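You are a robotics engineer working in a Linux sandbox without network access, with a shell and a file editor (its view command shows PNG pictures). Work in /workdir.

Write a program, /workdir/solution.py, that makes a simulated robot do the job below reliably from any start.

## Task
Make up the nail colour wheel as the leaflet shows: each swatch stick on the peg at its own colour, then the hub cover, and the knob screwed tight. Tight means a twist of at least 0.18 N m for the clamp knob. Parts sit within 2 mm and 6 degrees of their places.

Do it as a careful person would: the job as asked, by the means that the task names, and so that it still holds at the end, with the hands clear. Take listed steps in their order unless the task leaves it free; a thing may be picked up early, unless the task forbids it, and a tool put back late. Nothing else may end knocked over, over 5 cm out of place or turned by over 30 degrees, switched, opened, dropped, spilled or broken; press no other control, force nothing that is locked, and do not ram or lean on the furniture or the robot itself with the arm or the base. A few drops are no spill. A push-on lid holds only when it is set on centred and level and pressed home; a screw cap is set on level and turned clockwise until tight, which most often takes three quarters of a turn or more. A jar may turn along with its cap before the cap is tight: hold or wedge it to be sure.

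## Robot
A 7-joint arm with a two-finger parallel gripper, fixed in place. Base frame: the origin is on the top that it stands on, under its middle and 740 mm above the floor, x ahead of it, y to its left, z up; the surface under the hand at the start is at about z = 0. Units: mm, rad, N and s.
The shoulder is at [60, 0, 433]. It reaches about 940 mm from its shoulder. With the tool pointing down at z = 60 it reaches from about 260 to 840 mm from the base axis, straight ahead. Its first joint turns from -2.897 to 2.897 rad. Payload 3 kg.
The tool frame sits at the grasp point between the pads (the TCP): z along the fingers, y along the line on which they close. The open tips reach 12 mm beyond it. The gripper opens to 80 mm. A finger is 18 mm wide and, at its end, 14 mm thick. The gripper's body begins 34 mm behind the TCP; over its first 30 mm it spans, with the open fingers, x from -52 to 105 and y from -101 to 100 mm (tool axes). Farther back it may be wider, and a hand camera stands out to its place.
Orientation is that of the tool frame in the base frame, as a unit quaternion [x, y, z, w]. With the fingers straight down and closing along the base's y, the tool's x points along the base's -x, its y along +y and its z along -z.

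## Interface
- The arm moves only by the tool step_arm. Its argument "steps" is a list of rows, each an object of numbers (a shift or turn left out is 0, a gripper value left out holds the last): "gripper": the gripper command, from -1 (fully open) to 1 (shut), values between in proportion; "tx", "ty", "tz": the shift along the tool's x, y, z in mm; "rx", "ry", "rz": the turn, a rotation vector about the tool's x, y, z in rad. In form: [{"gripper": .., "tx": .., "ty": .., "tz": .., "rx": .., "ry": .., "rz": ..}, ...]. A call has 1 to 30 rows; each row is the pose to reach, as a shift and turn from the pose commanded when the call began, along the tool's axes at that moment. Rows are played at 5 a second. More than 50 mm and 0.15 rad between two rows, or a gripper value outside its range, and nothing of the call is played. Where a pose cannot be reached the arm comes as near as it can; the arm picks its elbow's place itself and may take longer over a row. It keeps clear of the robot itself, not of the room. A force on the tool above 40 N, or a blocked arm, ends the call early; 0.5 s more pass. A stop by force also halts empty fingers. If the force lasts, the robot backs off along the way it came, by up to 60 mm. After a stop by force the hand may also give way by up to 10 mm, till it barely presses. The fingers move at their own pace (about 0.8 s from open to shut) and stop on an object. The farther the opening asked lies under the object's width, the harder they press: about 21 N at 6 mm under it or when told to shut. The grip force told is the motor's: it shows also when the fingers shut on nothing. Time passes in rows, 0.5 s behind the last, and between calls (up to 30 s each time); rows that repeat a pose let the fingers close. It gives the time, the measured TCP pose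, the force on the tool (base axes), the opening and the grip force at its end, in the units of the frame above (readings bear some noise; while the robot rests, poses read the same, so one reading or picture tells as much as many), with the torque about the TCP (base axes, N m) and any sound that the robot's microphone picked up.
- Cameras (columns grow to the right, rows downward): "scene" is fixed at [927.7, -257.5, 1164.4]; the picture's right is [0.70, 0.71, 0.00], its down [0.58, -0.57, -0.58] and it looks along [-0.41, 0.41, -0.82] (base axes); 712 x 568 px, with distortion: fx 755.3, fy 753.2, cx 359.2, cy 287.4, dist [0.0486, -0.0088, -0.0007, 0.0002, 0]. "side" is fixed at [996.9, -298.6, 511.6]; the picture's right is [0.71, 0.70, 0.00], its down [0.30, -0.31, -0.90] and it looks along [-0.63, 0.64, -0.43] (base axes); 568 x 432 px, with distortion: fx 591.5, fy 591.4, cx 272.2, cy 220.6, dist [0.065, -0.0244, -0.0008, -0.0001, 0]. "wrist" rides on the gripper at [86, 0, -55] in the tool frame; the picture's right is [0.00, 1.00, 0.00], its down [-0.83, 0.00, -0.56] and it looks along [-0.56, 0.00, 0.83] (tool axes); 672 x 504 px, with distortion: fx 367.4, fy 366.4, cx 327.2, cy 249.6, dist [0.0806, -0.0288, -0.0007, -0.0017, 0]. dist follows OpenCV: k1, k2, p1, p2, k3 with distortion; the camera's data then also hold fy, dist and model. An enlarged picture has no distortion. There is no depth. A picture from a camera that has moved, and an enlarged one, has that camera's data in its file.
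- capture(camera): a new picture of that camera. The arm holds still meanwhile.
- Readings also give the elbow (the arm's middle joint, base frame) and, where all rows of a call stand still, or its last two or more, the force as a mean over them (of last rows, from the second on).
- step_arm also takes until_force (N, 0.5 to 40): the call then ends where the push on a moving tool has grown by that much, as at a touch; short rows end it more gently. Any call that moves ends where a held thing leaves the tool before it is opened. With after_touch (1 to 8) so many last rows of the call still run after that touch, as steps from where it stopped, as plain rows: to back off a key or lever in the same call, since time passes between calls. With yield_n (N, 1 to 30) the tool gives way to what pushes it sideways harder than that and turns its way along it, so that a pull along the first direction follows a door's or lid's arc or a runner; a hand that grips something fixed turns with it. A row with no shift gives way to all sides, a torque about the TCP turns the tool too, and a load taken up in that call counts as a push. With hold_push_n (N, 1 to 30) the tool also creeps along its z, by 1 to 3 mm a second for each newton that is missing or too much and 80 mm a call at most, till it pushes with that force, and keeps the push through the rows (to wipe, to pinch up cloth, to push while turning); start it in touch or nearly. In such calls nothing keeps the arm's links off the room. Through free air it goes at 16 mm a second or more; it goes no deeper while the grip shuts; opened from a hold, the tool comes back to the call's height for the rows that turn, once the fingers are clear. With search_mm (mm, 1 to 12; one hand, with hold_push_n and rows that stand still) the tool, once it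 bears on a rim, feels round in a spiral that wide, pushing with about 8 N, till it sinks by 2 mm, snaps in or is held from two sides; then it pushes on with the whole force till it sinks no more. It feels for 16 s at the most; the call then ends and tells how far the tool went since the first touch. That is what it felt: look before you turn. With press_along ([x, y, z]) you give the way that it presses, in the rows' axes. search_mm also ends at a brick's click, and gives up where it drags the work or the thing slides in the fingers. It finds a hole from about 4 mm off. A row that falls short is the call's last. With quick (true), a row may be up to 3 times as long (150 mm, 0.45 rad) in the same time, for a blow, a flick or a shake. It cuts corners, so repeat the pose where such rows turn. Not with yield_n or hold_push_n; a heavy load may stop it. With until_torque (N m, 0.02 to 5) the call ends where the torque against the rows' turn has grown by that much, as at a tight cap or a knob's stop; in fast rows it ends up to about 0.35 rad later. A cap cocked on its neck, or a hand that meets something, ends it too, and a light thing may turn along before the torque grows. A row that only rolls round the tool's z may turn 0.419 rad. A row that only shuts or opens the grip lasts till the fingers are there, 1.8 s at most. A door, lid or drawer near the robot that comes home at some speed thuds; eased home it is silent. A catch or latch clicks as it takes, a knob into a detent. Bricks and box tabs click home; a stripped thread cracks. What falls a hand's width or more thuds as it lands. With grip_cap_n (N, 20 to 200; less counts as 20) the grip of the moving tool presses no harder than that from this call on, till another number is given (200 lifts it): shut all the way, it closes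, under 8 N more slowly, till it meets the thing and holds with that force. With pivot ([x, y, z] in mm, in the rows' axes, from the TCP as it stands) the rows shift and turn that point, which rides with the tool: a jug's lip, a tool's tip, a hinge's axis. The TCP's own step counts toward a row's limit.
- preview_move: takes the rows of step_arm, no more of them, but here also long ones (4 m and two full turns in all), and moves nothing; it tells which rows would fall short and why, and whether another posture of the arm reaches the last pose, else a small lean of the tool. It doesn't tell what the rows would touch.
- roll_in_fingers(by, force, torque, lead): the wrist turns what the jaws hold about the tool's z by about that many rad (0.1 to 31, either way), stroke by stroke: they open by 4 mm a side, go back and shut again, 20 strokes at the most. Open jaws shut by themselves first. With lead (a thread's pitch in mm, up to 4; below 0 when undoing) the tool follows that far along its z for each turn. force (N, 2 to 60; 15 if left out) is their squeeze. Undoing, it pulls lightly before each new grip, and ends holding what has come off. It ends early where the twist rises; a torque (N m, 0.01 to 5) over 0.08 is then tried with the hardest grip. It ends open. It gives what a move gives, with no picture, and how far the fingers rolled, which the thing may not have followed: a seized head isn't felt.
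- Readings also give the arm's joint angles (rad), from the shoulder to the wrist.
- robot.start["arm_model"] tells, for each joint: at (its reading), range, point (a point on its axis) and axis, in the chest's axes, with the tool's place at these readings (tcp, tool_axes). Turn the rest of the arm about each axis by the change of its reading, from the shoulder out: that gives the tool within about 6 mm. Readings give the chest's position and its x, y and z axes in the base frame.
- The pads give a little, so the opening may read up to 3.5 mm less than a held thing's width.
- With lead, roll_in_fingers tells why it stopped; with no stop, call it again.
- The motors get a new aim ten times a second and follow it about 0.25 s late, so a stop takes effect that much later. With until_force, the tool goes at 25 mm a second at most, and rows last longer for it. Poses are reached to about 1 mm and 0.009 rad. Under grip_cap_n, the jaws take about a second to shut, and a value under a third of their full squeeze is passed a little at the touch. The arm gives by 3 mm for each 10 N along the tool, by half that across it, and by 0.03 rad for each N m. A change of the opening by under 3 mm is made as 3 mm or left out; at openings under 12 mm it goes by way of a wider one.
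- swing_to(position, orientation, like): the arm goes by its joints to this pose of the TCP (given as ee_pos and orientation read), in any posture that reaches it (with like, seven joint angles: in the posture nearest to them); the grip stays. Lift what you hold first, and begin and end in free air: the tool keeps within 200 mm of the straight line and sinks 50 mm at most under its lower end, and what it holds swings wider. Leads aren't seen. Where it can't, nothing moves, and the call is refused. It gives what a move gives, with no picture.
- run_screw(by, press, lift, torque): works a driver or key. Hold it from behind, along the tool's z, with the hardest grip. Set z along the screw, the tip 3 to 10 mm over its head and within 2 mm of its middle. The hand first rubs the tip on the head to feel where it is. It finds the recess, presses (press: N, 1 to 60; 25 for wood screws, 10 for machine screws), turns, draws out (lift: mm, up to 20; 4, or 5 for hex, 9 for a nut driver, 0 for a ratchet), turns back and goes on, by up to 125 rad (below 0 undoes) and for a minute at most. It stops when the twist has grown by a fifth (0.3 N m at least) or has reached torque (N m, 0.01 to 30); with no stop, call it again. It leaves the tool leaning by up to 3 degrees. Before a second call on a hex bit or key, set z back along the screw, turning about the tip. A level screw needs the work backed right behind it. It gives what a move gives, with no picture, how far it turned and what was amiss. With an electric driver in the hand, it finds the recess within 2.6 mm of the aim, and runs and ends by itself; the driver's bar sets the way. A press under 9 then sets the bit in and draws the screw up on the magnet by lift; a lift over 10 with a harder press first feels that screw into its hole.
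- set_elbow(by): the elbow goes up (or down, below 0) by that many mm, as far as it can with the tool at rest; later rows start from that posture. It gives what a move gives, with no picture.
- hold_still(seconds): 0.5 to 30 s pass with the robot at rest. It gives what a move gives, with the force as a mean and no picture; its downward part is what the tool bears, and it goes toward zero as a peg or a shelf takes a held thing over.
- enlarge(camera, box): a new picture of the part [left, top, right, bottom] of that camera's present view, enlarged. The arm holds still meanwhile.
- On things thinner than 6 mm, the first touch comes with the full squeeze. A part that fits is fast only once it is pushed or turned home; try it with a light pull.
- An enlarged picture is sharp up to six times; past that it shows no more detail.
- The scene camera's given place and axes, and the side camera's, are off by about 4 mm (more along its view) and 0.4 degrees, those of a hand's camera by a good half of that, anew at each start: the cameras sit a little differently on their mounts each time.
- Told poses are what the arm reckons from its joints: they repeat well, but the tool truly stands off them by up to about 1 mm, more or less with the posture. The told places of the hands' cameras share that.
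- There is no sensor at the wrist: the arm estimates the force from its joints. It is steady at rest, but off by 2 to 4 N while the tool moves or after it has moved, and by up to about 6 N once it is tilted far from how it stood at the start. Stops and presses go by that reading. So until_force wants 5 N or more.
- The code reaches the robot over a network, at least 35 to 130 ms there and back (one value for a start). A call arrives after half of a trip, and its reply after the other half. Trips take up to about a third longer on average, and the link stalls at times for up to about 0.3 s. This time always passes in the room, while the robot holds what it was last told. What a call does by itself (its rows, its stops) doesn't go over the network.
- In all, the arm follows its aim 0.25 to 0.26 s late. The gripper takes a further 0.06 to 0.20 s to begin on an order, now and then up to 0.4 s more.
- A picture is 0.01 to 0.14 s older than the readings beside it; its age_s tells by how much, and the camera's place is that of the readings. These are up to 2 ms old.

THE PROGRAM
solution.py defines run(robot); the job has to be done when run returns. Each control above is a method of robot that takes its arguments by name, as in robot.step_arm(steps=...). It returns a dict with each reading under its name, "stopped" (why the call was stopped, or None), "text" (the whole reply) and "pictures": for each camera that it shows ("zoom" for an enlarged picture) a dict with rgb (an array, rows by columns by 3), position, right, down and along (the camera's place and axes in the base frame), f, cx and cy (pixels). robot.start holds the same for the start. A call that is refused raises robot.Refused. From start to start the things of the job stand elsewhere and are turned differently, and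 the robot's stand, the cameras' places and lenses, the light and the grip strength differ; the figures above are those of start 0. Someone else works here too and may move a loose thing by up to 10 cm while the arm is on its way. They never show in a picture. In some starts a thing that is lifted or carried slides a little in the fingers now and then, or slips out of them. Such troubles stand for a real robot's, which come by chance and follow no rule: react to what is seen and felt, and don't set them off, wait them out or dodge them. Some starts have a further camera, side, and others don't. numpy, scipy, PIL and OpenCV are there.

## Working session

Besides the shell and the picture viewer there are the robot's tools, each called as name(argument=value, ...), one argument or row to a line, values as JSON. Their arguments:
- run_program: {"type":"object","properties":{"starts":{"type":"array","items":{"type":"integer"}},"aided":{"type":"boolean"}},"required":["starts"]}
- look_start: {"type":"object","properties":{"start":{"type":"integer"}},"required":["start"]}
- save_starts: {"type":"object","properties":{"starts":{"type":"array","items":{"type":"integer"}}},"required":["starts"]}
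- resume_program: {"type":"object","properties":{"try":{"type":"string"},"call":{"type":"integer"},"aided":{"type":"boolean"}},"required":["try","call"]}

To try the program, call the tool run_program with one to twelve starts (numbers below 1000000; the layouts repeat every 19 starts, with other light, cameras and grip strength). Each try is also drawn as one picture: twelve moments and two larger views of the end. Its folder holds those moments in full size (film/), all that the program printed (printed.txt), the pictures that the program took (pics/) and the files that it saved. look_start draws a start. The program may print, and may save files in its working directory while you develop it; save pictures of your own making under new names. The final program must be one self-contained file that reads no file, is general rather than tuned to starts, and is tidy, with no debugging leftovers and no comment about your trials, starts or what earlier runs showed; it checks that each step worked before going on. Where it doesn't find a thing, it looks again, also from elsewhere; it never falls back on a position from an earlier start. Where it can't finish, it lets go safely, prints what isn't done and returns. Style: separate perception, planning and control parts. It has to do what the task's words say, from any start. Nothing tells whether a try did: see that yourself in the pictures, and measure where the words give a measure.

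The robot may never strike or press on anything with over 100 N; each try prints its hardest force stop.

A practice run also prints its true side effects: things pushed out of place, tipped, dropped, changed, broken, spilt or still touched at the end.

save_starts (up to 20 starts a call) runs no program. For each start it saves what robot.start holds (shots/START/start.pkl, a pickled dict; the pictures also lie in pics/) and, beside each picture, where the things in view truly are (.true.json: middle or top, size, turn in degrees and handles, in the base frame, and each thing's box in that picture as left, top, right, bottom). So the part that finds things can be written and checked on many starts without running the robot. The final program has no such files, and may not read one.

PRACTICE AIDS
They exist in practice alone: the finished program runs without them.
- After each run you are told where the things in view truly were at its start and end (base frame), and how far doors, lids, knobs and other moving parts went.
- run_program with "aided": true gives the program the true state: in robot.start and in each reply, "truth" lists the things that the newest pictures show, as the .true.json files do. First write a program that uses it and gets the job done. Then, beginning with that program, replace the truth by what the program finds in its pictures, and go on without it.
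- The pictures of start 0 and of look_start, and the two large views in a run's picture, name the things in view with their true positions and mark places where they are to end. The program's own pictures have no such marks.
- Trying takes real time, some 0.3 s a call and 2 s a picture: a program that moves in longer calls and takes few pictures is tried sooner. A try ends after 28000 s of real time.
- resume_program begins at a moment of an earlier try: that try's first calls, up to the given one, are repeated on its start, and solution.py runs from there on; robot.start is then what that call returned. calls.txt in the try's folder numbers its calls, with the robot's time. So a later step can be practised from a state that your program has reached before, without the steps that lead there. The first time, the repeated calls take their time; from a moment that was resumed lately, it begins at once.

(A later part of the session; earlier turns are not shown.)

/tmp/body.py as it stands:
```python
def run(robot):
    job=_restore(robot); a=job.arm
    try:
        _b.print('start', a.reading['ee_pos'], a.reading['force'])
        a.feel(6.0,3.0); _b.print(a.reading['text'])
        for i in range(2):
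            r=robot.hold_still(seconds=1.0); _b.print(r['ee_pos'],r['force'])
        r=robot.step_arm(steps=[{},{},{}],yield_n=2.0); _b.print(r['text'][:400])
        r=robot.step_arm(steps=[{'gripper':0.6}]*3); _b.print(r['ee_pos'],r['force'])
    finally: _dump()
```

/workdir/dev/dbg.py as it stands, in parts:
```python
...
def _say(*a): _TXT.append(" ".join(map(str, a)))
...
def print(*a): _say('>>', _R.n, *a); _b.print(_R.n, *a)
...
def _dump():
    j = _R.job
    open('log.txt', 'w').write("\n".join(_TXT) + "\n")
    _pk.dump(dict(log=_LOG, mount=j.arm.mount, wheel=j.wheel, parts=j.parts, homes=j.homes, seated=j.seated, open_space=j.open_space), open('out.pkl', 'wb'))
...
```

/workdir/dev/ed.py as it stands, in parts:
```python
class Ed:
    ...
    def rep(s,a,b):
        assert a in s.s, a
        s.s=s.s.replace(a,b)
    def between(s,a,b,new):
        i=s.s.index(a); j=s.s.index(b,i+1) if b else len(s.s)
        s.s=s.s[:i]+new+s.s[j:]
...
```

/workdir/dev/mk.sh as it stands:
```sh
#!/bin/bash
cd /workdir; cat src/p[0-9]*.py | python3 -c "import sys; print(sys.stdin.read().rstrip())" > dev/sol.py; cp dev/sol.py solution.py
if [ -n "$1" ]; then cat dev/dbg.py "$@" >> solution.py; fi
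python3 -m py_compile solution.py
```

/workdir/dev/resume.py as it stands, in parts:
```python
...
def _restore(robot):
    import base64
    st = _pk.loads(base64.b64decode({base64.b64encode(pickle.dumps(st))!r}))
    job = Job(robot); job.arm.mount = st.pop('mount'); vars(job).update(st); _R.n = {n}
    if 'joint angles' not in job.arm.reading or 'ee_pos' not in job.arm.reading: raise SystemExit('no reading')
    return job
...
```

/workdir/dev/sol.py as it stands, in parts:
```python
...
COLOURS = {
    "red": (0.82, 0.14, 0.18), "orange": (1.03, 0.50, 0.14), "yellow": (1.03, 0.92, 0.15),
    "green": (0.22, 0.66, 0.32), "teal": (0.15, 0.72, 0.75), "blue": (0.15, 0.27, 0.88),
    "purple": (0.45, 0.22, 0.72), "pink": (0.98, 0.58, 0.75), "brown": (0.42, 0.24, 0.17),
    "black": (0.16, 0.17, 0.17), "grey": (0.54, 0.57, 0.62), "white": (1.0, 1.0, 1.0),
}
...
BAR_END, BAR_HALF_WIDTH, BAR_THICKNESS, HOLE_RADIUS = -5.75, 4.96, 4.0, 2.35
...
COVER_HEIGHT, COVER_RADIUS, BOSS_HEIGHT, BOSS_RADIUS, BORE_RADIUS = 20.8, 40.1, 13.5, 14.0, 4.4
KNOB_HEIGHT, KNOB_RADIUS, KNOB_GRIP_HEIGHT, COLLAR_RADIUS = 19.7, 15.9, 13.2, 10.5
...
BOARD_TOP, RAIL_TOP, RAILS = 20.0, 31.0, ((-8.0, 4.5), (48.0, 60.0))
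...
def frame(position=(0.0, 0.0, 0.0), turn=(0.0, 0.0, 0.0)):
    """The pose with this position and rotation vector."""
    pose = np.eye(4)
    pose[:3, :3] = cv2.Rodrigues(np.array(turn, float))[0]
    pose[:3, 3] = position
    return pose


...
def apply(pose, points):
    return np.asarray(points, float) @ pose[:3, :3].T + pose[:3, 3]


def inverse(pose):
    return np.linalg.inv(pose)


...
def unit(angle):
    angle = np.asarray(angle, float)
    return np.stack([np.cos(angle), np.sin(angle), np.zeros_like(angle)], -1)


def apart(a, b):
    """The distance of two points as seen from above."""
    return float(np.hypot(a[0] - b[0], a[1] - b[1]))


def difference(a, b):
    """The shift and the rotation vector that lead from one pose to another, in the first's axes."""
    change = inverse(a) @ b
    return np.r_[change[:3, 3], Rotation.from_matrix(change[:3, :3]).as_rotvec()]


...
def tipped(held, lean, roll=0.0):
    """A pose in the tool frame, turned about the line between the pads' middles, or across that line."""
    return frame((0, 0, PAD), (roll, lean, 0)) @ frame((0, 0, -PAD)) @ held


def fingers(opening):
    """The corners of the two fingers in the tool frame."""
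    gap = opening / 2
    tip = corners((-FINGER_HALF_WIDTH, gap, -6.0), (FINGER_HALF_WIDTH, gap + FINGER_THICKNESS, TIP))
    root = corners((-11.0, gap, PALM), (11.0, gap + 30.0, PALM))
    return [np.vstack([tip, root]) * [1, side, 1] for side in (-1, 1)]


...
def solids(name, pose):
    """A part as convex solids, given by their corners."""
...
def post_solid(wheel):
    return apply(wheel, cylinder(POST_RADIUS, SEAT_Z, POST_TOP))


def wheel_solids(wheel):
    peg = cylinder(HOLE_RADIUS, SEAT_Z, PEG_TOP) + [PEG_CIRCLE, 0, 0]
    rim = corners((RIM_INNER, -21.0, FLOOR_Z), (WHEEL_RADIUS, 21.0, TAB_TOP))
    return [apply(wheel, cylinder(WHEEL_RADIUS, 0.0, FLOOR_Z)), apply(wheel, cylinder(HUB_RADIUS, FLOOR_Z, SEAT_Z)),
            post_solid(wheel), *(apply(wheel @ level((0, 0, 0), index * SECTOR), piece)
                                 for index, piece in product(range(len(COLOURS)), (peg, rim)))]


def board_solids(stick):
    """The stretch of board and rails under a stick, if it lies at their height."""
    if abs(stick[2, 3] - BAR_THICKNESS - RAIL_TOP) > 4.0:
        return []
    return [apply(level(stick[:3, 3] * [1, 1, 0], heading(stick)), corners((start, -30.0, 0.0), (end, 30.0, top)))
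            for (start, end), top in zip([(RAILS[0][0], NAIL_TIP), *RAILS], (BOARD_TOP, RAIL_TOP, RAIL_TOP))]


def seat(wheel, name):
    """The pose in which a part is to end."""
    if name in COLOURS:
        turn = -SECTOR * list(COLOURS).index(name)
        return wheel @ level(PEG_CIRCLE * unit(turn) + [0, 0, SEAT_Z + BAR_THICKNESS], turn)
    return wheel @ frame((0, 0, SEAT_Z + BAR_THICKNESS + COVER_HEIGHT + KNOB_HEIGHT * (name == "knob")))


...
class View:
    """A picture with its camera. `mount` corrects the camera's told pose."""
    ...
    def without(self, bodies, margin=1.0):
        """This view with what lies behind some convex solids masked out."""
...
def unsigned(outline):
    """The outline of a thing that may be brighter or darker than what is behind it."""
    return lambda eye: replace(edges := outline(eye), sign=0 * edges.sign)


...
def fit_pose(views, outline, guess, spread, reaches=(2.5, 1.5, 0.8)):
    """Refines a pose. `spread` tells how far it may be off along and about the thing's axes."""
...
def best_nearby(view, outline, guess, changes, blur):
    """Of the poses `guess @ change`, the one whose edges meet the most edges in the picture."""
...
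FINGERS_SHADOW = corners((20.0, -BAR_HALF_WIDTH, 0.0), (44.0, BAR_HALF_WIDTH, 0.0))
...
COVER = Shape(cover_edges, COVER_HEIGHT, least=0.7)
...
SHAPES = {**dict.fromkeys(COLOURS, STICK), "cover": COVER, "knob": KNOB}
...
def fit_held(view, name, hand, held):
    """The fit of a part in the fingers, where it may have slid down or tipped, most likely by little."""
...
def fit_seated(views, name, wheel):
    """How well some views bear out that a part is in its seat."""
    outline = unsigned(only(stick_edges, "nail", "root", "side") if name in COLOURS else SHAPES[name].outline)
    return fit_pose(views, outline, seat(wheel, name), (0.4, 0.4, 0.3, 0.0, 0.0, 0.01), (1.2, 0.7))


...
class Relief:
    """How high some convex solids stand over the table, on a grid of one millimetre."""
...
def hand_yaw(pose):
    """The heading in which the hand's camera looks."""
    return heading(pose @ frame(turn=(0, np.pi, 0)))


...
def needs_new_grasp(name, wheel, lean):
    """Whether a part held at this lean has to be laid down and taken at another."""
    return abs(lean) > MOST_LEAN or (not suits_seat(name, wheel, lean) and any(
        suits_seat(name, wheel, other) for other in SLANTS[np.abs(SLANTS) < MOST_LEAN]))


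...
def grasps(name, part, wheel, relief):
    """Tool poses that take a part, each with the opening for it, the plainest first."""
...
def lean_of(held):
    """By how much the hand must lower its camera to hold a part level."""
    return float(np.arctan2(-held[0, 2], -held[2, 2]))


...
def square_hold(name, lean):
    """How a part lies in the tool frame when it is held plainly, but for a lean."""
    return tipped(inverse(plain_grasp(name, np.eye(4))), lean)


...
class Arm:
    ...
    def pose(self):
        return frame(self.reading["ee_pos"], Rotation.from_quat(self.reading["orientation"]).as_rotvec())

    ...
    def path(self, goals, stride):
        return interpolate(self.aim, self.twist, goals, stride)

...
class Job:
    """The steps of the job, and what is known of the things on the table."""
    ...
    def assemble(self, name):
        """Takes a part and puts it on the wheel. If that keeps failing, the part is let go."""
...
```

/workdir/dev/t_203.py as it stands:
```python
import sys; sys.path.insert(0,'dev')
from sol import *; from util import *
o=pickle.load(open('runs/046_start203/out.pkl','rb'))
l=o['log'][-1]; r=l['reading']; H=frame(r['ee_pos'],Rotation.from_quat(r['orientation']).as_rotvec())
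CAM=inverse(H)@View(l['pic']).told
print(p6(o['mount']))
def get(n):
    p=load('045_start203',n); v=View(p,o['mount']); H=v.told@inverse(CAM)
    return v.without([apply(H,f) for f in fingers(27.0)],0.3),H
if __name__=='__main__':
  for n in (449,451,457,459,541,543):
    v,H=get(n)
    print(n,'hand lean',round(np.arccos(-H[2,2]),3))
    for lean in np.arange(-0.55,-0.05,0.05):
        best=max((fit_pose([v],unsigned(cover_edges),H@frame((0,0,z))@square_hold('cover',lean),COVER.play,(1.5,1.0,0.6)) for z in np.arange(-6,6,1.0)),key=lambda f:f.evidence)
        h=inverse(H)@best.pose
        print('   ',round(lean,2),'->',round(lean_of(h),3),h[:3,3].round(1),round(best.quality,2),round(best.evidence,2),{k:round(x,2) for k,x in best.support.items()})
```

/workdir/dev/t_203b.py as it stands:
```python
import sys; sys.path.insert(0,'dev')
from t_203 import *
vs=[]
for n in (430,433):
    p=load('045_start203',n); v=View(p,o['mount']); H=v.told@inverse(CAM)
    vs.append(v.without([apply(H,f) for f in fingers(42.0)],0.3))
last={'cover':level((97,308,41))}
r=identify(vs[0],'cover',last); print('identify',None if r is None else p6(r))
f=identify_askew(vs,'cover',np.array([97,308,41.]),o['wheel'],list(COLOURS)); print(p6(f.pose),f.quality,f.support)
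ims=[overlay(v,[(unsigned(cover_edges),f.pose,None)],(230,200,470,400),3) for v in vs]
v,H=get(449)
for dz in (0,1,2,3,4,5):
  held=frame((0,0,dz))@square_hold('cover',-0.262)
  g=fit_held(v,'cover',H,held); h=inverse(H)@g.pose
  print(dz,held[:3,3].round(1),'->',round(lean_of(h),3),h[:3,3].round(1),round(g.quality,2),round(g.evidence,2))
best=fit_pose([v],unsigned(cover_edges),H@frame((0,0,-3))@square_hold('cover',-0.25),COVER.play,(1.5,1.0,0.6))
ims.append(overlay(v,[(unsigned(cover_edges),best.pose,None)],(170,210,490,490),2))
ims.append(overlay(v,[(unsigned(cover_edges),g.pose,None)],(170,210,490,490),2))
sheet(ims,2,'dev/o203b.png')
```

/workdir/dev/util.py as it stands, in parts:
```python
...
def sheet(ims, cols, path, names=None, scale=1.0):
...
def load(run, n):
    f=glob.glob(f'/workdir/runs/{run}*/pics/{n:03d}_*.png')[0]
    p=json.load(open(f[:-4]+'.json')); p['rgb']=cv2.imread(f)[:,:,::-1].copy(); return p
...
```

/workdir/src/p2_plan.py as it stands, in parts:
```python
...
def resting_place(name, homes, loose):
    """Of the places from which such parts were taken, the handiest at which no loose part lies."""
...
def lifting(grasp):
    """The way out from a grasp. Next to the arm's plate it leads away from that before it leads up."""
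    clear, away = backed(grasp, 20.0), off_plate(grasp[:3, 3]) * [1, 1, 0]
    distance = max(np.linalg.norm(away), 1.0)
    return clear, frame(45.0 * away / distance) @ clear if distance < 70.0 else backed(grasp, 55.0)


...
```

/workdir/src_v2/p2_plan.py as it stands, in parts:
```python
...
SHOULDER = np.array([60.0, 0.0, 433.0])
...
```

View /workdir/dev/o203b.png

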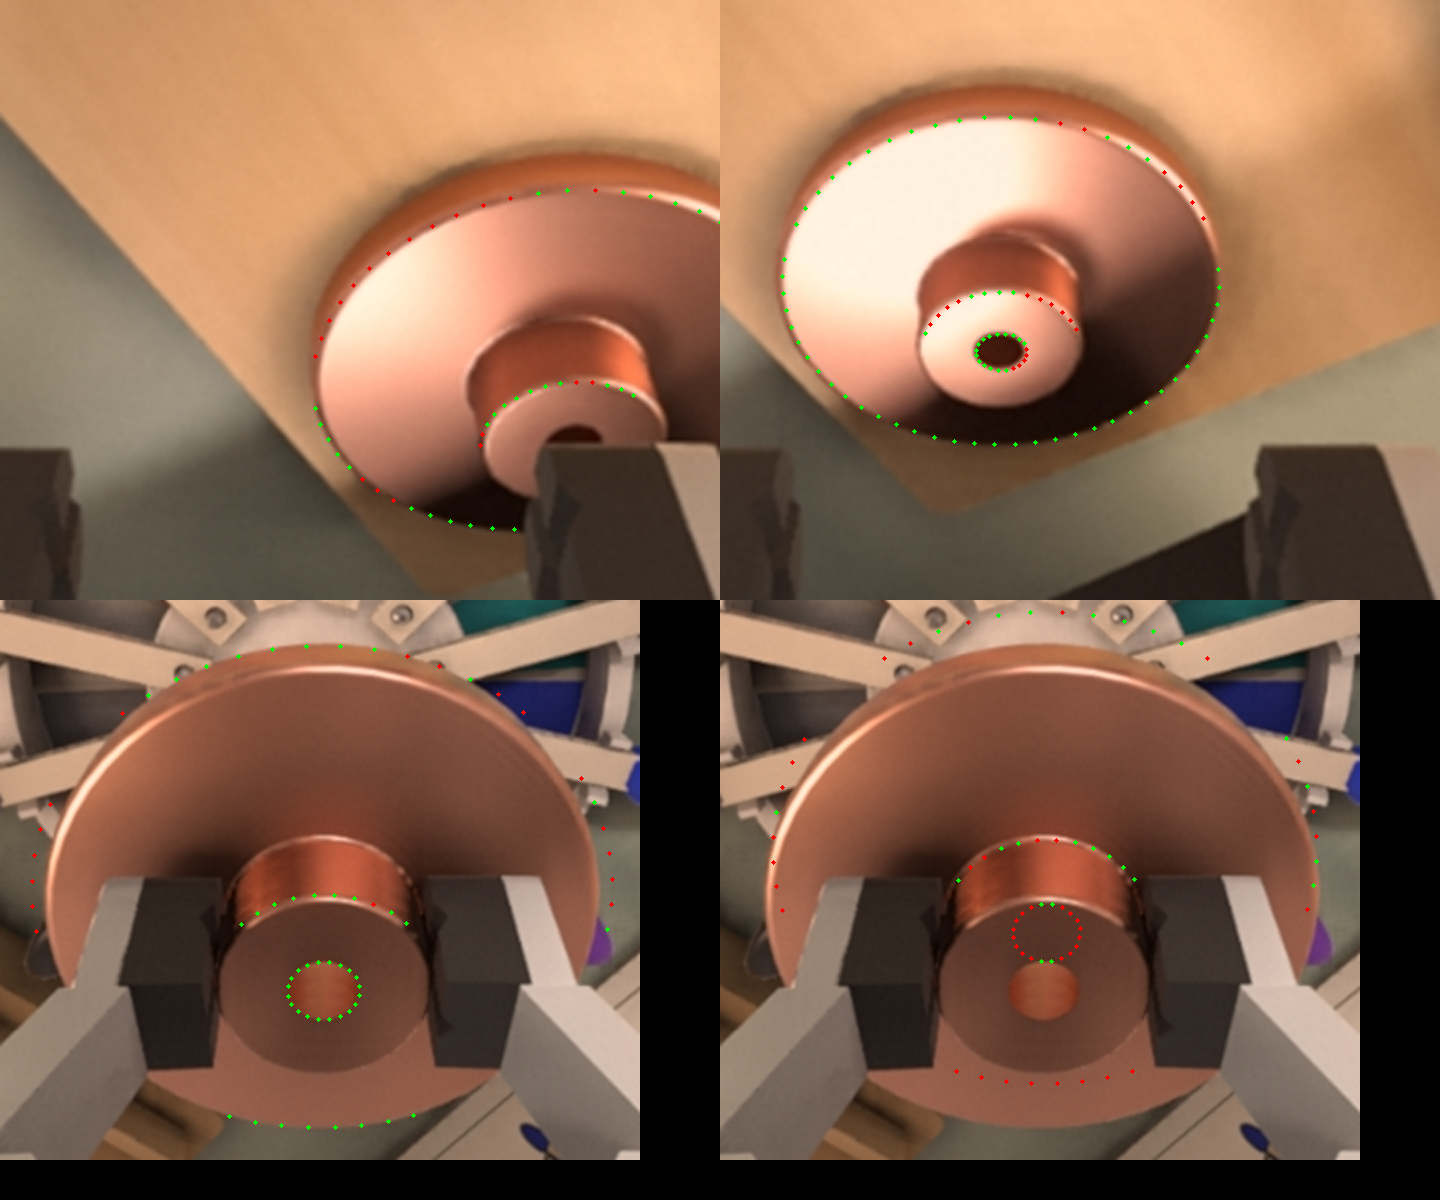

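```bash
cd /workdir && cat > dev/t_203c.py <<'EOF'
import sys; sys.path.insert(0,'dev')
from t_203 import *
for n in (449,451,457):
    v,H=get(n)
    fits=[fit_pose([v],unsigned(cover_edges),H@frame((x,0,z))@square_hold('cover',lean),COVER.play,(1.5,1.0,0.6)) for z in np.arange(-4,5,1.0) for x in np.arange(-7,3,1.0) for lean in (-0.2,-0.26,-0.32)]
    for b in sorted(fits,key=lambda f:-f.evidence)[:2]:
        h=inverse(H)@b.pose
        print(n,round(lean_of(h),3),h[:3,3].round(1),round(b.quality,2),round(b.evidence,2))
EOF
python3 dev/t_203c.py; nproc; time python3 dev/t_held.py all | tail -25; python3 - <<'EOF'
import pickle,collections
D=pickle.load(open('/workdir/dev/held.pkl','rb'))
print(len(D),collections.Counter(d['name'] if d['name'] in('cover','knob') else 'stick' for d in D))
EOF
```

```text
[-1.23  2.14 -0.46] [-0.15  0.1   0.07]
449 -0.254 [-4.3 -0.4  0.4] 0.98 9.26
449 -0.256 [-4.2 -0.4  0.4] 0.98 9.25
451 -0.25 [-3.3 -0.1 -0.2] 0.97 9.17
451 -0.249 [-3.3 -0.1 -0.3] 0.97 9.16
457 -0.227 [-3.3 -0.2 -0.2] 0.98 9.19
457 -0.225 [-3.3 -0.2 -0.3] 0.98 9.19
2
791 Counter({'stick': 691, 'cover': 50, 'knob': 50})multiprocessing.pool.RemoteTraceback: 
"""
Traceback (most recent call last):
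  File "/workdir/dev/t_held.py", line 16, in one
    return i,np.degrees(tilt(f.pose)),apply(f.pose,mid)-d['truth']['centre'],f.quality,difference(d['H']@d['held0'],f.pose),np.degrees(tilt(d['H']@d['held0']))
                        ^^^^
NameError: name 'tilt' is not defined. Did you mean: 'tint'?
"""

The above exception was the direct cause of the following exception:

Traceback (most recent call last):
  File "/workdir/dev/t_held.py", line 18, in <module>
    with Pool(os.cpu_count()) as p: R=p.map(one,IDX)
                                      ~~~~~^^^^^^^^^
NameError: name 'tilt' is not defined

real	0m5.281s
user	0m4.069s
sys	0m1.862s
```

```bash
cd /workdir && cat >> dev/util.py <<'EOF'
def tilt(pose): return float(np.arccos(np.clip(pose[2, 2], -1.0, 1.0)))
EOF
cat > dev/t_held2.py <<'EOF'
import sys,pickle; sys.path.insert(0,'dev')
import os; os.environ['OMP_NUM_THREADS']='1'; os.environ['OPENBLAS_NUM_THREADS']='1'
from sol import *; from util import *
from multiprocessing import Pool
cv2.setNumThreads(1)
D=pickle.load(open('dev/held.pkl','rb'))
HARD=[32,57,61,62,69,70,211,212,239,273,294,315,341,373,390,405,406,485,486,507,508,557,558,559,611,614,616,617,620,621,624,625,626,627,632,633,636,637,642,643,671,682,683,686,687,712,721,722,771,772,789]
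ROUND=[i for i,d in enumerate(D) if d['name'] in('cover','knob')]
IDX=sorted(set(HARD+ROUND+list(range(0,len(D),6))))
def one(a):
    i,off=a; d=D[i]
    v=View(d['pic'],d['mount']).without([apply(d['H'],f) for f in fingers(d['width'])],0.3).without([post_solid(d['wheel'])])
    f=fit_held(v,d['name'],d['H'],d['held0']@frame((off,0,0)))
    mid={'cover':(0,0,-COVER_HEIGHT/2),'knob':(0,0,-KNOB_HEIGHT/2)}.get(d['name'],(38.6,0,-0.5))
    return i,off,np.degrees(tilt(f.pose)),apply(f.pose,mid)-d['truth']['centre'],f.quality
if __name__=='__main__':
    rng=np.random.default_rng(0)
    jobs=[(i,0.0) for i in IDX]+[(i,float(rng.choice([-1,1])*rng.uniform(3,7))) for i in IDX if i not in HARD]
    with Pool(2) as p: R=p.map(one,jobs)
    import collections; c=collections.Counter()
    for i,off,t,e,q in R:
        d=D[i]; k=(d['name'] if i in ROUND else 'stick', off!=0)
        bad=abs(t-d['truth']['tilt'])>3 or np.abs(e).max()>2.2 or q<0.62
        c[k+('n',)]+=1; c[k+('bad',)]+=bad
        if bad and off==0: print(i,d['name'],'tilt',round(t,1),'true',d['truth']['tilt'],e.round(1),round(q,2))
    print({k:(int(c[k+('bad',)]),c[k+('n',)]) for k in sorted({k[:2] for k in c})})
EOF
time python3 dev/t_held2.py | tail -20
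cd dev && python3 - <<'EOF'
from ed import Ed
with Ed('p1_see.py') as e:
    e.between('def fit_held(', 'def fit_seated(', '''def fit_held(view, name, hand, held):
    """The fit of a part in the fingers, where it may have slid down or along the pads or tipped, most likely
    by little."""
    def merit(fit):
        change = np.abs(difference(hand @ held, fit.pose))
        return fit.evidence * (1 - change @ (0.01, 0.0, 0.02, 0.4, 1.0, 0.0))

    shape, outline = SHAPES[name], unsigned(SHAPES[name].outline)
    if name in COLOURS:
        view = view.without([apply(hand @ held, FINGERS_SHADOW)], 0.3)
    slides = [frame((0, 0, z)) for z in np.arange(-9.0, 4.0, 0.5)]
    shifts = [frame((x, 0, 0)) @ slide for x, slide in product(np.arange(-8.0, 8.5, 1.0), slides)]
    tips = [(lean, 0.0) for lean in np.linspace(-0.4, 0.4, 25)] + [(0.0, roll) for roll in shape.rolls]
    guesses = [best_nearby(view, outline, hand @ tipped(held, *tip), slides, 0.5) for tip in tips]
    guesses += [best_nearby(view, outline, hand @ tipped(held, lean), shifts, 0.5) for lean in (-0.05, 0.0, 0.05)]
    stayed, *slipped = (fit_pose([view], outline, guess, shape.play, (1.5, 1.0, 0.6))
                        for guess in [hand @ held, *guesses])
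    best = max(slipped, key=merit)
    return stayed if merit(stayed) > 0.95 * merit(best) else best


''')
EOF
cd .. && dev/mk.sh && time python3 dev/t_held2.py | tail -20
```

```text
61 knob tilt 5.4 true 10 [ 0.5  0.8 -0.6] 0.75
294 orange tilt 1.1 true 0 [-0.1 -1.3  2.4] 0.98
373 green tilt 1.7 true 5 [1.6 0.8 0.7] 1.0
557 cover tilt 0.3 true 0 [2.3 0.1 0.2] 0.93
682 blue tilt 10.5 true 15 [0.5 0.9 0.6] 1.0
686 pink tilt 2.5 true 6 [-0.3  0.8 -0.6] 0.93
687 pink tilt 0.8 true 5 [-0.2  0.8  0.5] 0.91
712 green tilt 1.2 true 5 [-0.  -0.   5.4] 0.81
{('cover', False): (1, 50), ('cover', True): (45, 49), ('knob', False): (1, 50), ('knob', True): (31, 39), ('stick', False): (6, 149), ('stick', True): (89, 110)}
61 knob tilt 5.4 true 10 [ 0.5  0.8 -0.6] 0.75
294 orange tilt 1.1 true 0 [-0.1 -1.3  2.4] 0.98
373 green tilt 1.7 true 5 [1.6 0.8 0.7] 1.0
557 cover tilt 0.3 true 0 [2.3 0.1 0.2] 0.93
682 blue tilt 10.5 true 15 [0.5 0.9 0.6] 1.0
686 pink tilt 2.5 true 6 [-0.3  0.8 -0.6] 0.93
687 pink tilt 0.8 true 5 [-0.2  0.8  0.5] 0.91
712 green tilt 2.4 true 5 [-0.4 -0.3  4.8] 0.92
{('cover', False): (1, 50), ('cover', True): (13, 49), ('knob', False): (1, 50), ('knob', True): (4, 39), ('stick', False): (6, 149), ('stick', True): (10, 110)}
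real	1m57.333s
user	3m24.943s
sys	0m25.093s

real	2m8.142s
user	3m44.045s
sys	0m27.241s
```

```bash
cd /workdir && cat > dev/t_held3.py <<'EOF'
import sys; sys.path.insert(0,'dev')
from t_held2 import *
def two(a):
    i,off=a; d=D[i]
    v=View(d['pic'],d['mount']).without([apply(d['H'],f) for f in fingers(d['width'])],0.3).without([post_solid(d['wheel'])])
    g=fit_held(v,d['name'],d['H'],d['held0'])
    f=fit_held(v,d['name'],d['H'],d['held0']@frame((off,0,0)))
    return i,off,difference(g.pose,f.pose),g,f
if __name__=='__main__':
    rng=np.random.default_rng(1)
    jobs=[(i,float(rng.choice([-1,1])*rng.uniform(2,7))) for i in ROUND if D[i]['name']==sys.argv[1]]
    with Pool(2) as p: R=p.map(two,jobs)
    n=0
    for i,off,df,g,f in R:
        if np.abs(df[:3]).max()>0.9 or np.abs(df[3:5]).max()>0.035:
            n+=1; print(i,round(off,1),df[:3].round(1),np.degrees(df[3:5]).round(1),'q',round(g.quality,2),round(f.quality,2),'ev',round(g.evidence,2),round(f.evidence,2))
    print(n,len(R))
EOF
python3 dev/t_held3.py cover
```

```text
30 3.6 [ 1.5  0.2 -0.9] [ 0.1 -0. ] q 0.94 0.94 ev 8.94 8.97
59 -4.0 [ 1.2 -0.  -0.3] [0.1 0.4] q 0.93 0.93 ev 9.48 9.44
60 4.7 [ 3.  -0.2 -1.6] [ 0.3 -0.8] q 0.92 0.91 ev 9.16 9.16
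88 -4.7 [-2.2 -0.1  2.2] [-0.4  0.6] q 0.92 0.94 ev 8.56 8.67
89 5.9 [ 2.4 -0.1 -1.6] [-1.1 -0. ] q 0.96 0.92 ev 9.22 9.01
90 -3.5 [ 1.7 -0.1 -1.1] [-0.7 -0.1] q 0.95 0.91 ev 8.9 8.93
117 -2.7 [ 1.7 -0.  -1.6] [ 0.1 -0.6] q 0.93 0.9 ev 9.14 8.98
118 -4.0 [ 1.5  0.  -1.5] [ 0.2 -0.5] q 0.93 0.92 ev 9.22 9.07
173 -4.4 [ 2.   0.1 -1.3] [ 0.1 -0.3] q 0.99 0.93 ev 10.23 9.7
229 2.8 [ 1.3 -0.2 -0.8] [-0.2 -0.1] q 0.98 0.94 ev 9.97 9.82
339 -2.6 [ 1.   0.  -0.4] [0.4 1.6] q 0.83 0.77 ev 8.64 8.23
340 5.1 [ 3.3  0.  -1.4] [-0.6 -0.3] q 0.84 0.82 ev 8.45 8.47
475 -3.3 [-1.1 -0.1  0.7] [0.6 0.2] q 0.99 0.93 ev 10.1 9.35
526 4.6 [ 1.6 -0.1 -1.7] [-0.1 -0.3] q 0.96 0.91 ev 8.69 8.08
641 4.4 [ 1.  -0.2 -1. ] [-0.3 -0.3] q 0.95 0.93 ev 9.08 8.72
668 2.0 [ 1.2  0.3 -1.4] [ 0.3 -0.5] q 0.99 0.92 ev 9.27 8.65
669 -5.2 [ 2.1  0.1 -2.3] [ 0.1 -0.6] q 0.98 0.9 ev 9.17 8.5
760 4.4 [ 1.1  0.2 -1.6] [ 0.7 -0.3] q 0.94 0.94 ev 9.28 9.07
788 4.9 [ 1.9  0.1 -2.1] [ 0.3 -0.5] q 0.95 0.95 ev 8.64 8.7
19 50
```

```bash
cd /workdir/dev && python3 - <<'EOF'
from ed import Ed
with Ed('p1_see.py') as e:
    e.rep('''    shifts = [frame((x, 0, 0)) @ slide for x, slide in product(np.arange(-8.0, 8.5, 1.0), slides)]
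''','''    shifts = [frame((x, 0, 0)) for x in np.arange(-9.0, 9.5, 0.5)]
''')
    e.rep('''    guesses += [best_nearby(view, outline, hand @ tipped(held, lean), shifts, 0.5) for lean in (-0.05, 0.0, 0.05)]
''','''    guesses += [best_nearby(view, outline, hand @ tipped(held, lean) @ frame((0, 0, z)), shifts, 0.5)
                for lean, z in product((-0.04, 0.0, 0.04), (-3.0, 0.0))]
''')
EOF
cd .. && dev/mk.sh && python3 dev/t_held3.py cover && python3 dev/t_held2.py | tail -10; python3 dev/t_203b.py | tail -6;  python3 - <<'EOF'
import sys; sys.path.insert(0,'/workdir/dev')
from t_203 import *
v,H=get(449)
for dz in (0,1,2,3): 
    g=fit_held(v,'cover',H,frame((0,0,dz))@square_hold('cover',-0.262)); print(dz,(inverse(H)@g.pose)[:3,3].round(1),round(g.quality,2))
EOF
```

```text
30 3.6 [ 1.5  0.2 -0.9] [ 0.1 -0. ] q 0.94 0.94 ev 8.94 8.97
59 -4.0 [ 1.3 -0.  -0.4] [0.1 0.4] q 0.93 0.93 ev 9.48 9.44
89 5.9 [ 1.1 -0.1 -0.7] [-0.3 -0.1] q 0.96 0.96 ev 9.22 9.41
173 -4.4 [ 1.9  0.1 -1.2] [ 0.2 -0.3] q 0.99 0.94 ev 10.23 9.68
340 5.1 [ 3.3  0.  -1.4] [-0.6 -0.3] q 0.84 0.82 ev 8.45 8.47
420 -4.3 [ 1.1 -0.1 -0.6] [-0.1 -0. ] q 0.96 0.99 ev 9.74 9.9
640 6.4 [ 1.4  0.2 -1.5] [-0.3 -0.5] q 0.98 0.95 ev 9.17 8.82
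641 4.4 [ 1.  -0.2 -1. ] [-0.3 -0.3] q 0.95 0.93 ev 9.08 8.72
732 -6.0 [ 1.  -0.1 -0.5] [-0. -0.] q 0.94 0.96 ev 8.78 8.89
760 4.4 [ 1.   0.2 -1.5] [ 0.7 -0.3] q 0.94 0.96 ev 9.28 9.29
10 50
60 cover tilt 1.9 true 2 [ 1.2  2.2 -0.2] 0.92
61 knob tilt 5.4 true 10 [ 0.5  0.8 -0.6] 0.75
373 green tilt 1.7 true 5 [1.6 0.8 0.7] 1.0
557 cover tilt 0.3 true 0 [2.3 0.1 0.2] 0.93
682 blue tilt 10.5 true 15 [0.5 0.9 0.6] 1.0
686 pink tilt 2.5 true 6 [-0.3  0.8 -0.6] 0.93
687 pink tilt 0.8 true 5 [-0.2  0.8  0.5] 0.91
712 green tilt 2.4 true 5 [-0.4 -0.3  4.8] 0.92
{('cover', False): (2, 50), ('cover', True): (6, 49), ('knob', False): (1, 50), ('knob', True): (1, 39), ('stick', False): (5, 149), ('stick', True): (5, 110)}
0 [ 1.6  0.  -0.1] -> -0.258 [-2.7 -0.2 -0.2] 0.95 8.69
1 [1.6 0.  0.9] -> -0.262 [-5.5 -0.1  1.2] 0.97 9.22
2 [1.6 0.  1.9] -> -0.262 [-5.6 -0.1  1.3] 0.97 9.22
3 [1.6 0.  2.9] -> -0.261 [-5.5 -0.1  1.2] 0.97 9.22
4 [1.6 0.  3.9] -> -0.262 [-5.5 -0.1  1.2] 0.97 9.22
5 [1.6 0.  4.9] -> -0.263 [-5.6 -0.1  1.3] 0.97 9.23
[-1.23  2.14 -0.46] [-0.15  0.1   0.07]
0 [-2.7 -0.2 -0.2] 0.95
1 [-5.5 -0.1  1.2] 0.97
2 [-5.6 -0.1  1.3] 0.97
3 [-5.5 -0.1  1.2] 0.97
```

```bash
cd /workdir && cat > dev/t_rest.py <<'EOF'
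import sys,glob,pickle; sys.path.insert(0,'dev')
import os; os.environ['OMP_NUM_THREADS']='1'; os.environ['OPENBLAS_NUM_THREADS']='1'
from sol import *; from util import *
from multiprocessing import Pool
def relief_of(name,wheel,homes):
    seated=[n for n in SHAPES if n in COLOURS or (n=='cover' and name=='knob')]
    places={n:seat(wheel,n) for n in seated}
    if name=='cover': places['knob']=homes['knob']
    return Relief([*wheel_solids(wheel),*(s for n in places for s in solids(n,places[n])),*(s for n in COLOURS for s in board_solids(homes[n]))])
def one(f):
    o=pickle.load(open(f,'rb')); wheel,homes=o['wheel'],o['homes']; rng=np.random.default_rng(int(f.split('start')[1].split('/')[0])); out=[]
    for name in ('cover','knob'):
        rel=relief_of(name,wheel,homes)
        sticks=sorted((homes[n] for n in COLOURS),key=lambda p:apart(p[:3,3],homes[name][:3,3]))
        b=sticks[0]
        for k in range(8):
            for _ in range(50):
                d=rng.uniform(30,100)*unit(rng.uniform(0,7)); p=frame(d)@homes[name]
                l=apply(inverse(b),p[:3,3])-apply(inverse(b),homes[name][:3,3])
                if -25<l[0]<25: break
            g=next(grasps(name,p,wheel,rel),None)
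            if g is None: out.append((name,'none',p[:2,3].round())); continue
            lean=lean_of(inverse(g[0])@p)
            out.append((name,'regrasp' if needs_new_grasp(name,wheel,lean) else 'ok',p[:2,3].round(),round(lean,2)))
    return out
if __name__=='__main__':
    with Pool(2) as p: R=sum(p.map(one,sorted(glob.glob('runs/04[23]_*/out.pkl'))),[])
    import collections; print(collections.Counter(r[:2] for r in R))
    print([r for r in R if r[1]!='ok'][:40])
EOF
time timeout 560 python3 dev/t_rest.py
```

```text
Counter({('knob', 'ok'): 192, ('cover', 'ok'): 151, ('cover', 'none'): 25, ('cover', 'regrasp'): 16})
[('cover', 'none', array([110., 209.])), ('cover', 'none', array([ 97., 211.])), ('cover', 'none', array([ 76., 206.])), ('cover', 'none', array([ 91., 197.])), ('cover', 'regrasp', array([119., 212.]), -0.7), ('cover', 'regrasp', array([103., 219.]), -0.7), ('cover', 'none', array([ 91., 176.])), ('cover', 'none', array([143., 206.])), ('cover', 'none', array([136., 189.])), ('cover', 'regrasp', array([151., 207.]), -0.61), ('cover', 'none', array([108., 178.])), ('cover', 'none', array([105., 177.])), ('cover', 'regrasp', array([150., 215.]), -0.52), ('cover', 'regrasp', array([ 72., 222.]), -0.61), ('cover', 'none', array([103., 189.])), ('cover', 'none', array([ 95., 210.])), ('cover', 'regrasp', array([116., 219.]), -0.52), ('cover', 'none', array([118., 196.])), ('cover', 'regrasp', array([150., 200.]), -0.61), ('cover', 'none', array([114., 205.])), ('cover', 'none', array([129., 163.])), ('cover', 'none', array([129., 188.])), ('cover', 'none', array([113., 207.])), ('cover', 'regrasp', array([114., 211.]), -0.7), ('cover', 'regrasp', array([115., 221.]), -0.52), ('cover', 'none', array([ 93., 204.])), ('cover', 'regrasp', array([ 99., 230.]),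 -0.52), ('cover', 'regrasp', array([148., 194.]), -0.61), ('cover', 'none', array([ 90., 205.])), ('cover', 'none', array([ 63., 193.])), ('cover', 'none', array([ 91., 209.])), ('cover', 'none', array([ 64., 178.])), ('cover', 'none', array([ 84., 163.])), ('cover', 'regrasp', array([107., 219.]), -0.61), ('cover', 'regrasp', array([ 80., 222.]), -0.61), ('cover', 'regrasp', array([ 95., 219.]), -0.7), ('cover', 'none', array([131., 163.])), ('cover', 'regrasp', array([110., 213.]), -0.7), ('cover', 'none', array([ 90., 173.])), ('cover', 'none', array([125., 199.]))]
real	0m8.798s
user	0m14.444s
sys	0m1.889s
```

```bash
cd /workdir && cat > dev/t_moves.py <<'EOF'
import sys,glob,pickle; sys.path.insert(0,'dev')
from sol import *
seen=set(); n=0
for f in sorted(glob.glob('runs/0[234]*_*/out.pkl')):
    s=int(f.split('start')[1].split('/')[0])
    try: o=pickle.load(open(f,'rb'))
    except Exception as e: continue
    if not o.get('homes') or len(o['homes'])<14 or s in seen: continue
    first=next((l['parts'] for l in o['log'] if len(l.get('parts',{}))>=14),None)
    if first is None: continue
    seen.add(s)
    for k,h in o['homes'].items():
        if k in first and apart(h[:3,3],first[k][:3,3])>15: print(f[5:17],k,first[k][:3,3].round(),'->',h[:3,3].round(),round(apart(h[:3,3],first[k][:3,3])))
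print(len(seen))
EOF
timeout 550 python3 dev/t_moves.py
```

```text
033_start34/ cover [130. 258.  40.] -> [151. 317.  40.] 62
042_start104 cover [-33. 256.  40.] -> [-48. 319.  41.] 65
042_start108 red [452. 302.  26.] -> [245. 237.  36.] 217
042_start108 orange [436. 307.  26.] -> [590. 305.  36.] 155
042_start108 yellow [426. 319.  26.] -> [256. 350.  35.] 173
042_start108 green [422. 334.  26.] -> [241. 198.  36.] 226
042_start108 teal [427. 350.  26.] -> [589. 380.  36.] 165
042_start108 blue [438. 360.  26.] -> [592. 229.  35.] 202
042_start108 purple [454. 364.  26.] -> [252. 312.  36.] 209
043_start114 pink [626. 175.   4.] -> [605. 190.  35.] 26
043_start115 knob [  67. -298.   39.] -> [ 120. -356.   40.] 78
043_start172 cover [523. 212.  22.] -> [515. 190.  41.] 23
76
```

```bash
cd /workdir/dev && python3 - <<'EOF'
from ed import Ed
with Ed('p2_plan.py') as e:
    e.between('def resting_place(', 'def lifting(', '''def resting_place(name, homes, loose):
    """Of the places from which such parts were taken, the handiest at which no loose part lies.
    The cover may also lie across the rails from which the sticks were taken."""
    def drawback(place):
        taken = any(apart(apply(place, SHAPES[name].middle), apply(pose, SHAPES[other].middle)) < room
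                    for other, pose in loose.items())
        return taken, abs(apart(place[:3, 3], SHOULDER) - 480.0)

    places, room = [place for owner, place in homes.items() if SHAPES[owner] is SHAPES[name]], 30.0
    if name == "cover":
        room += COVER_RADIUS
        places += [place @ frame((np.mean(RAILS), 0.0, COVER_HEIGHT - BAR_THICKNESS))
                   for owner, place in homes.items() if owner in COLOURS and board_solids(place)]
    return min(places, key=drawback)


''')
EOF
cd .. && dev/mk.sh && python3 dev/lint.py; cat dev/resume.py; for r in 046_start203 046_start211 042_start115 043_start115; do [ -f runs/$r/log.txt ] && { echo $r; grep -n -E "identify cover|fit_seated white|INSPECT" runs/$r/log.txt | tail -3 | cut -c1-100; }; done
```

```text
unused: ['run']
1743 lines
"""usage: resume.py RUN N body.py : builds solution.py that restores the job's state as of picture N"""
import sys, pickle, glob, base64, subprocess
run, n, body = sys.argv[1], int(sys.argv[2]), sys.argv[3]
o = pickle.load(open(glob.glob(f'/workdir/runs/{run}*/out.pkl')[0], 'rb'))
l = [l for l in o['log'] if l['n'] >= n]
l = l[0] if l else dict(o, held=None)
st = dict(wheel=l['wheel'], held=l['held'], seated=l['seated'], parts=l['parts'], homes=o['homes'], open_space=o['open_space'], mount=o['mount'])
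src = f'''
def _restore(robot):
    import base64
    st = _pk.loads(base64.b64decode({base64.b64encode(pickle.dumps(st))!r}))
    job = Job(robot); job.arm.mount = st.pop('mount'); vars(job).update(st); _R.n = {n}
    if 'joint angles' not in job.arm.reading or 'ee_pos' not in job.arm.reading: raise SystemExit('no reading')
    return job
'''
open('/workdir/dev/_r.py', 'w').write(src)
subprocess.run(['/workdir/dev/mk.sh', 'dev/_r.py', body])
046_start203
131:  367 fit_seated white q=0.88 nai:0.96 roo:0.40 sid:1.00
146:  376 fit_seated white q=0.81 nai:0.96 roo:0.60 sid:0.76
147:  385 identify cover [ 97.1 308.   41. ] [ 1.9 -0.8  0.2] [ 0.  0. -0.]
046_start211
137:  371 fit_seated white q=0.93 nai:1.00 roo:1.00 sid:0.85
152:  381 fit_seated white q=0.85 nai:0.98 roo:0.80 sid:0.76
154:  390 identify cover [ 71.4 263.7  40. ] [ 2.1 -0.  -0.1] [0. 0. 0.]
043_start115
135:  386 fit_seated white q=0.97 nai:1.00 roo:1.00 sid:0.94
150:  395 fit_seated white q=0.82 nai:0.91 roo:0.40 sid:0.91
151:  404 identify cover [514.8 190.4  40.5] [ 0.2 -2.4  0.7] [ 0.  0. -0.]
```

```bash
cd /workdir && cat > dev/b_rest.py <<'EOF'
_var = variations
_first = [True]
def variations(name, part, wheel):
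    v = _var(name, part, wheel)
    return [c for c in v if c[2] < -0.58] if name == 'cover' and _first[0] else v
_ld = _Job.lay_down
def _lay(s, name):
    _first[0] = False; _say('LAY', lean_of(s.held)); _ld(s, name); _say('LAID', _p6(s.parts[name]))
Job.lay_down = _lay
_sl = _Job.see_loose
def _see(s, name):
    p = _sl(s, name)
    return frame(5.0 * unit(hand_yaw(s.arm.aim))) @ p if name == 'knob' or not _first[0] else p
Job.see_loose = _see
def run(robot):
    job = _restore(robot)
    job.homes.pop('cover'); job.homes.pop('knob')
    try:
        print(job.assemble('cover'), job.assemble('knob'))
    finally: _dump()
EOF
python3 dev/resume.py 046_start211 381 dev/b_rest.py; sed -n 379,383p runs/046_start211/calls.txt
```

```text
379 602.7 s step_arm
380 604.7 s step_arm
381 604.9 s capture
382 606.3 s step_arm
383 607.5 s set_elbow
```

resume_program(
  try="runs/046_start211",
  call=380,
  aided=true,
)

```text
start 211: the program ran to its end; ended at 713 s after 72 calls; force stops 0; side effects: none; picture: runs/047_start211/film.png
truly, at the start (base frame, mm): colour wheel base middle [440.0, 301.0, 30.0], turned 87.0 degrees; swatch stick middle [193.0, 221.0, 34.0], turned -172.0 degrees; swatch stick middle [633.0, 308.0, 34.0], turned 0.0 degrees; swatch stick middle [178.0, 334.0, 34.0], turned -172.0 degrees; swatch stick middle [198.0, 183.0, 34.0], turned -172.0 degrees; swatch stick middle [633.0, 384.0, 34.0], turned 0.0 degrees; swatch stick middle [633.0, 232.0, 34.0], turned 0.0 degrees; swatch stick middle [183.0, 296.0, 34.0], turned -172.0 degrees; swatch stick middle [633.0, 194.0, 34.0], turned 0.0 degrees; swatch stick middle [173.0, 371.0, 34.0], turned -172.0 degrees; swatch stick middle [633.0, 346.0, 34.0], turned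 0.0 degrees; swatch stick middle [188.0, 258.0, 34.0], turned -172.0 degrees; swatch stick middle [633.0, 270.0, 34.0], turned 0.0 degrees; hub cover middle [71.0, 262.0, 31.0], turned -172.0 degrees; clamp knob middle [748.0, 269.0, 31.0], turned 180.0 degrees; colour wheel parts board middle [686.0, 289.0, 16.0], turned 0.0 degrees
truly, at the end (base frame, mm): colour wheel base middle [437.0, 297.0, 30.0], turned 86.0 degrees; swatch stick middle [368.0, 302.0, 24.0], turned 176.0 degrees; swatch stick middle [379.0, 336.0, 24.0], turned 146.0 degrees; swatch stick middle [407.0, 359.0, 24.0], turned 116.0 degrees; swatch stick middle [441.0, 367.0, 24.0], turned 86.0 degrees; swatch stick middle [476.0, 355.0, 24.0], turned 56.0 degrees; swatch stick middle [500.0, 328.0, 24.0], turned 26.0 degrees; swatch stick middle [507.0, 292.0, 24.0], turned -3.0 degrees; swatch stick middle [495.0, 258.0, 24.0], turned -34.0 degrees; swatch stick middle [468.0, 235.0, 24.0], turned -64.0 degrees; swatch stick middle [433.0, 227.0, 24.0], turned -94.0 degrees; swatch stick middle [398.0, 238.0, 24.0], turned -124.0 degrees; swatch stick middle [375.0, 266.0, 24.0], turned -154.0 degrees; hub cover middle [437.0, 296.0, 36.0], turned 169.0 degrees; clamp knob middle [437.0, 297.0, 64.0], turned -162.0 degrees; colour wheel parts board middle [686.0, 289.0, 16.0], turned 0.0 degrees
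396 cover: it has to be laid down and taken at another slant
453 True True
```

```bash
cd /workdir && cut -c1-170 runs/047_start211/log.txt | grep -v miss; python3 - <<'EOF'
import sys; sys.path.insert(0,'/workdir/dev')
from util import *
o=pickle.load(open('/workdir/runs/047_start211/out.pkl','rb'))
L=o['log'][:8]
sheet([l['pic']['rgb'] for l in L],4,'/workdir/dev/o47.png',[l['n'] for l in L],0.45)
for l in o['log']:
    print(l['n'],[(t['centre'] if 'centre' in t else t.get('middle'),t.get('tilt')) for t in (l['truth'] or []) if 'cover' in t['name']])
EOF
```

```text
  grasp cover [-0.2  3.4 -2.9] [ 27.  28. -84.] 38 -0.01
  390 identify cover [ 71.5 262.9  38.3] [ 2.3 -0.8 -1.9] [0. 0. 0.]
  grasp cover [-0.2  3.4 -2.9] [ 26.  28. -84.] 38 -0.01
   [393 622s step_arm] [72.0, 266.3, 43.4] F=[2.2, -2.5, 1.7] T=[0.29, 0.24, 0.08] w=37.6 row 6: the force on the tool changed by as much as was asked; the commanded pose
>> 396 cover: it has to be laid down and taken at another slant
LAY -0.607782795189349
LAID [185.4 374.   51. ] [-0.   0.2 71. ]
  414 identify_askew cover [184.4 377.1  48.7] [-7.8 -1.1 -0. ] q=1.00 bor:1.00 bos:1.00 dis:1.00
  422 fit_held [-4.3  0.8 -0.2] [-0.1 -0.3  0. ] q=0.99 bor:1.00 bos:1.00 dis:0.97
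  422 track_wheel [-0.2  0.   0.1] [0.  0.  0.1]
  424 fit_held [-0.  -0.1 -0.3] [-0.2  0.  -0. ] q=0.94 bor:1.00 bos:1.00 dis:0.88
  424 track_wheel [-0.   0.2 -0. ] [0. 0. 0.]
  430 track_wheel [-0.   0.   0.1] [ 0.  0. -0.]
  430 fit_seated cover q=0.99 bos:1.00 dis:0.98
  437 identify knob [748.1 269.6  40.2] [-0.6  0.5  0.8] [ 0.  0. -0.]
  445 fit_held [-5.3  0.8  0.7] [ 0.2  0.9 -0. ] q=1.00 ski:1.00 top:1.00
  445 track_wheel [-0.1  0.  -0.1] [ 0.  0. -0.]
  447 fit_held [ 0.2 -0.1  0.1] [-0.1 -0.8  0. ] q=0.94 ski:1.00 top:0.88
  447 track_wheel [ 0.1 -0.1  0.1] [0. 0. 0.]
   [449 709s step_arm] [441.5, 299.7, 70.7] F=[-0.2, -1.4, 1.1] T=[0.08, -0.18, 0.29] w=31.1 row 7: the force on the tool changed by as much as was asked; the commanded p
  453 track_wheel [0.  0.1 0. ] [ 0.   0.  -0.1]
  453 knob_gap 6.72
>> 453 True True
390 [([71.0, 262.0, 31.0], 0)]
411 [([184.0, 374.0, 39.0], 8)]
414 [([184.0, 374.0, 39.0], 8)]
422 [([432.0, 294.0, 106.0], 0)]
424 [([436.0, 296.0, 81.0], 0)]
430 [([437.0, 296.0, 36.0], 0)]
437 [([437.0, 296.0, 36.0], 0)]
445 [([437.0, 296.0, 36.0], 0)]
447 [([437.0, 296.0, 36.0], 0)]
453 [([437.0, 296.0, 36.0], 0)]
```

View /workdir/dev/o47.png

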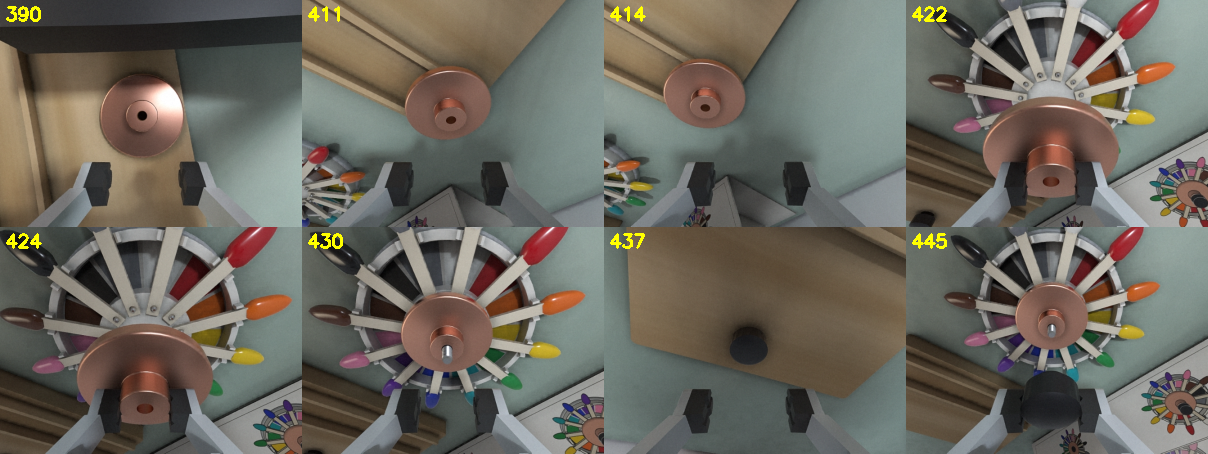

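```bash
cd /workdir/dev && python3 - <<'EOF'
from ed import Ed
with Ed('p2_plan.py') as e:
    e.between('def resting_place(', 'def lifting(', '''def rail_middles(homes):
    """Where the cover can lie across the rails: in place of a stick that had two neighbours on either side."""
    sticks = [place for owner, place in homes.items() if owner in COLOURS and board_solids(place)]
    return [place @ frame((np.mean(RAILS), 0.0, COVER_HEIGHT - BAR_THICKNESS)) for place in sticks
            if sum(apart(place[:3, 3], other[:3, 3]) < 2.3 * COVER_RADIUS for other in sticks) > 4]


def resting_place(name, homes, loose):
    """Of the places on the boards that suit such a part, the handiest at which no loose part lies."""
    def drawback(place):
        taken = any(apart(apply(place, SHAPES[name].middle), apply(pose, SHAPES[other].middle)) < room
                    for other, pose in loose.items())
        return taken, abs(apart(place[:3, 3], SHOULDER) - 480.0)

    places, room = [place for owner, place in homes.items() if SHAPES[owner] is SHAPES[name]], 30.0
    if name == "cover":
        places, room = places + rail_middles(homes), room + COVER_RADIUS
    return min(places, key=drawback)


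''')
EOF
cd .. && dev/mk.sh && python3 dev/lint.py && python3 dev/resume.py 046_start211 381 dev/b_rest.py
```

```text
unused: ['run']
1747 lines
```

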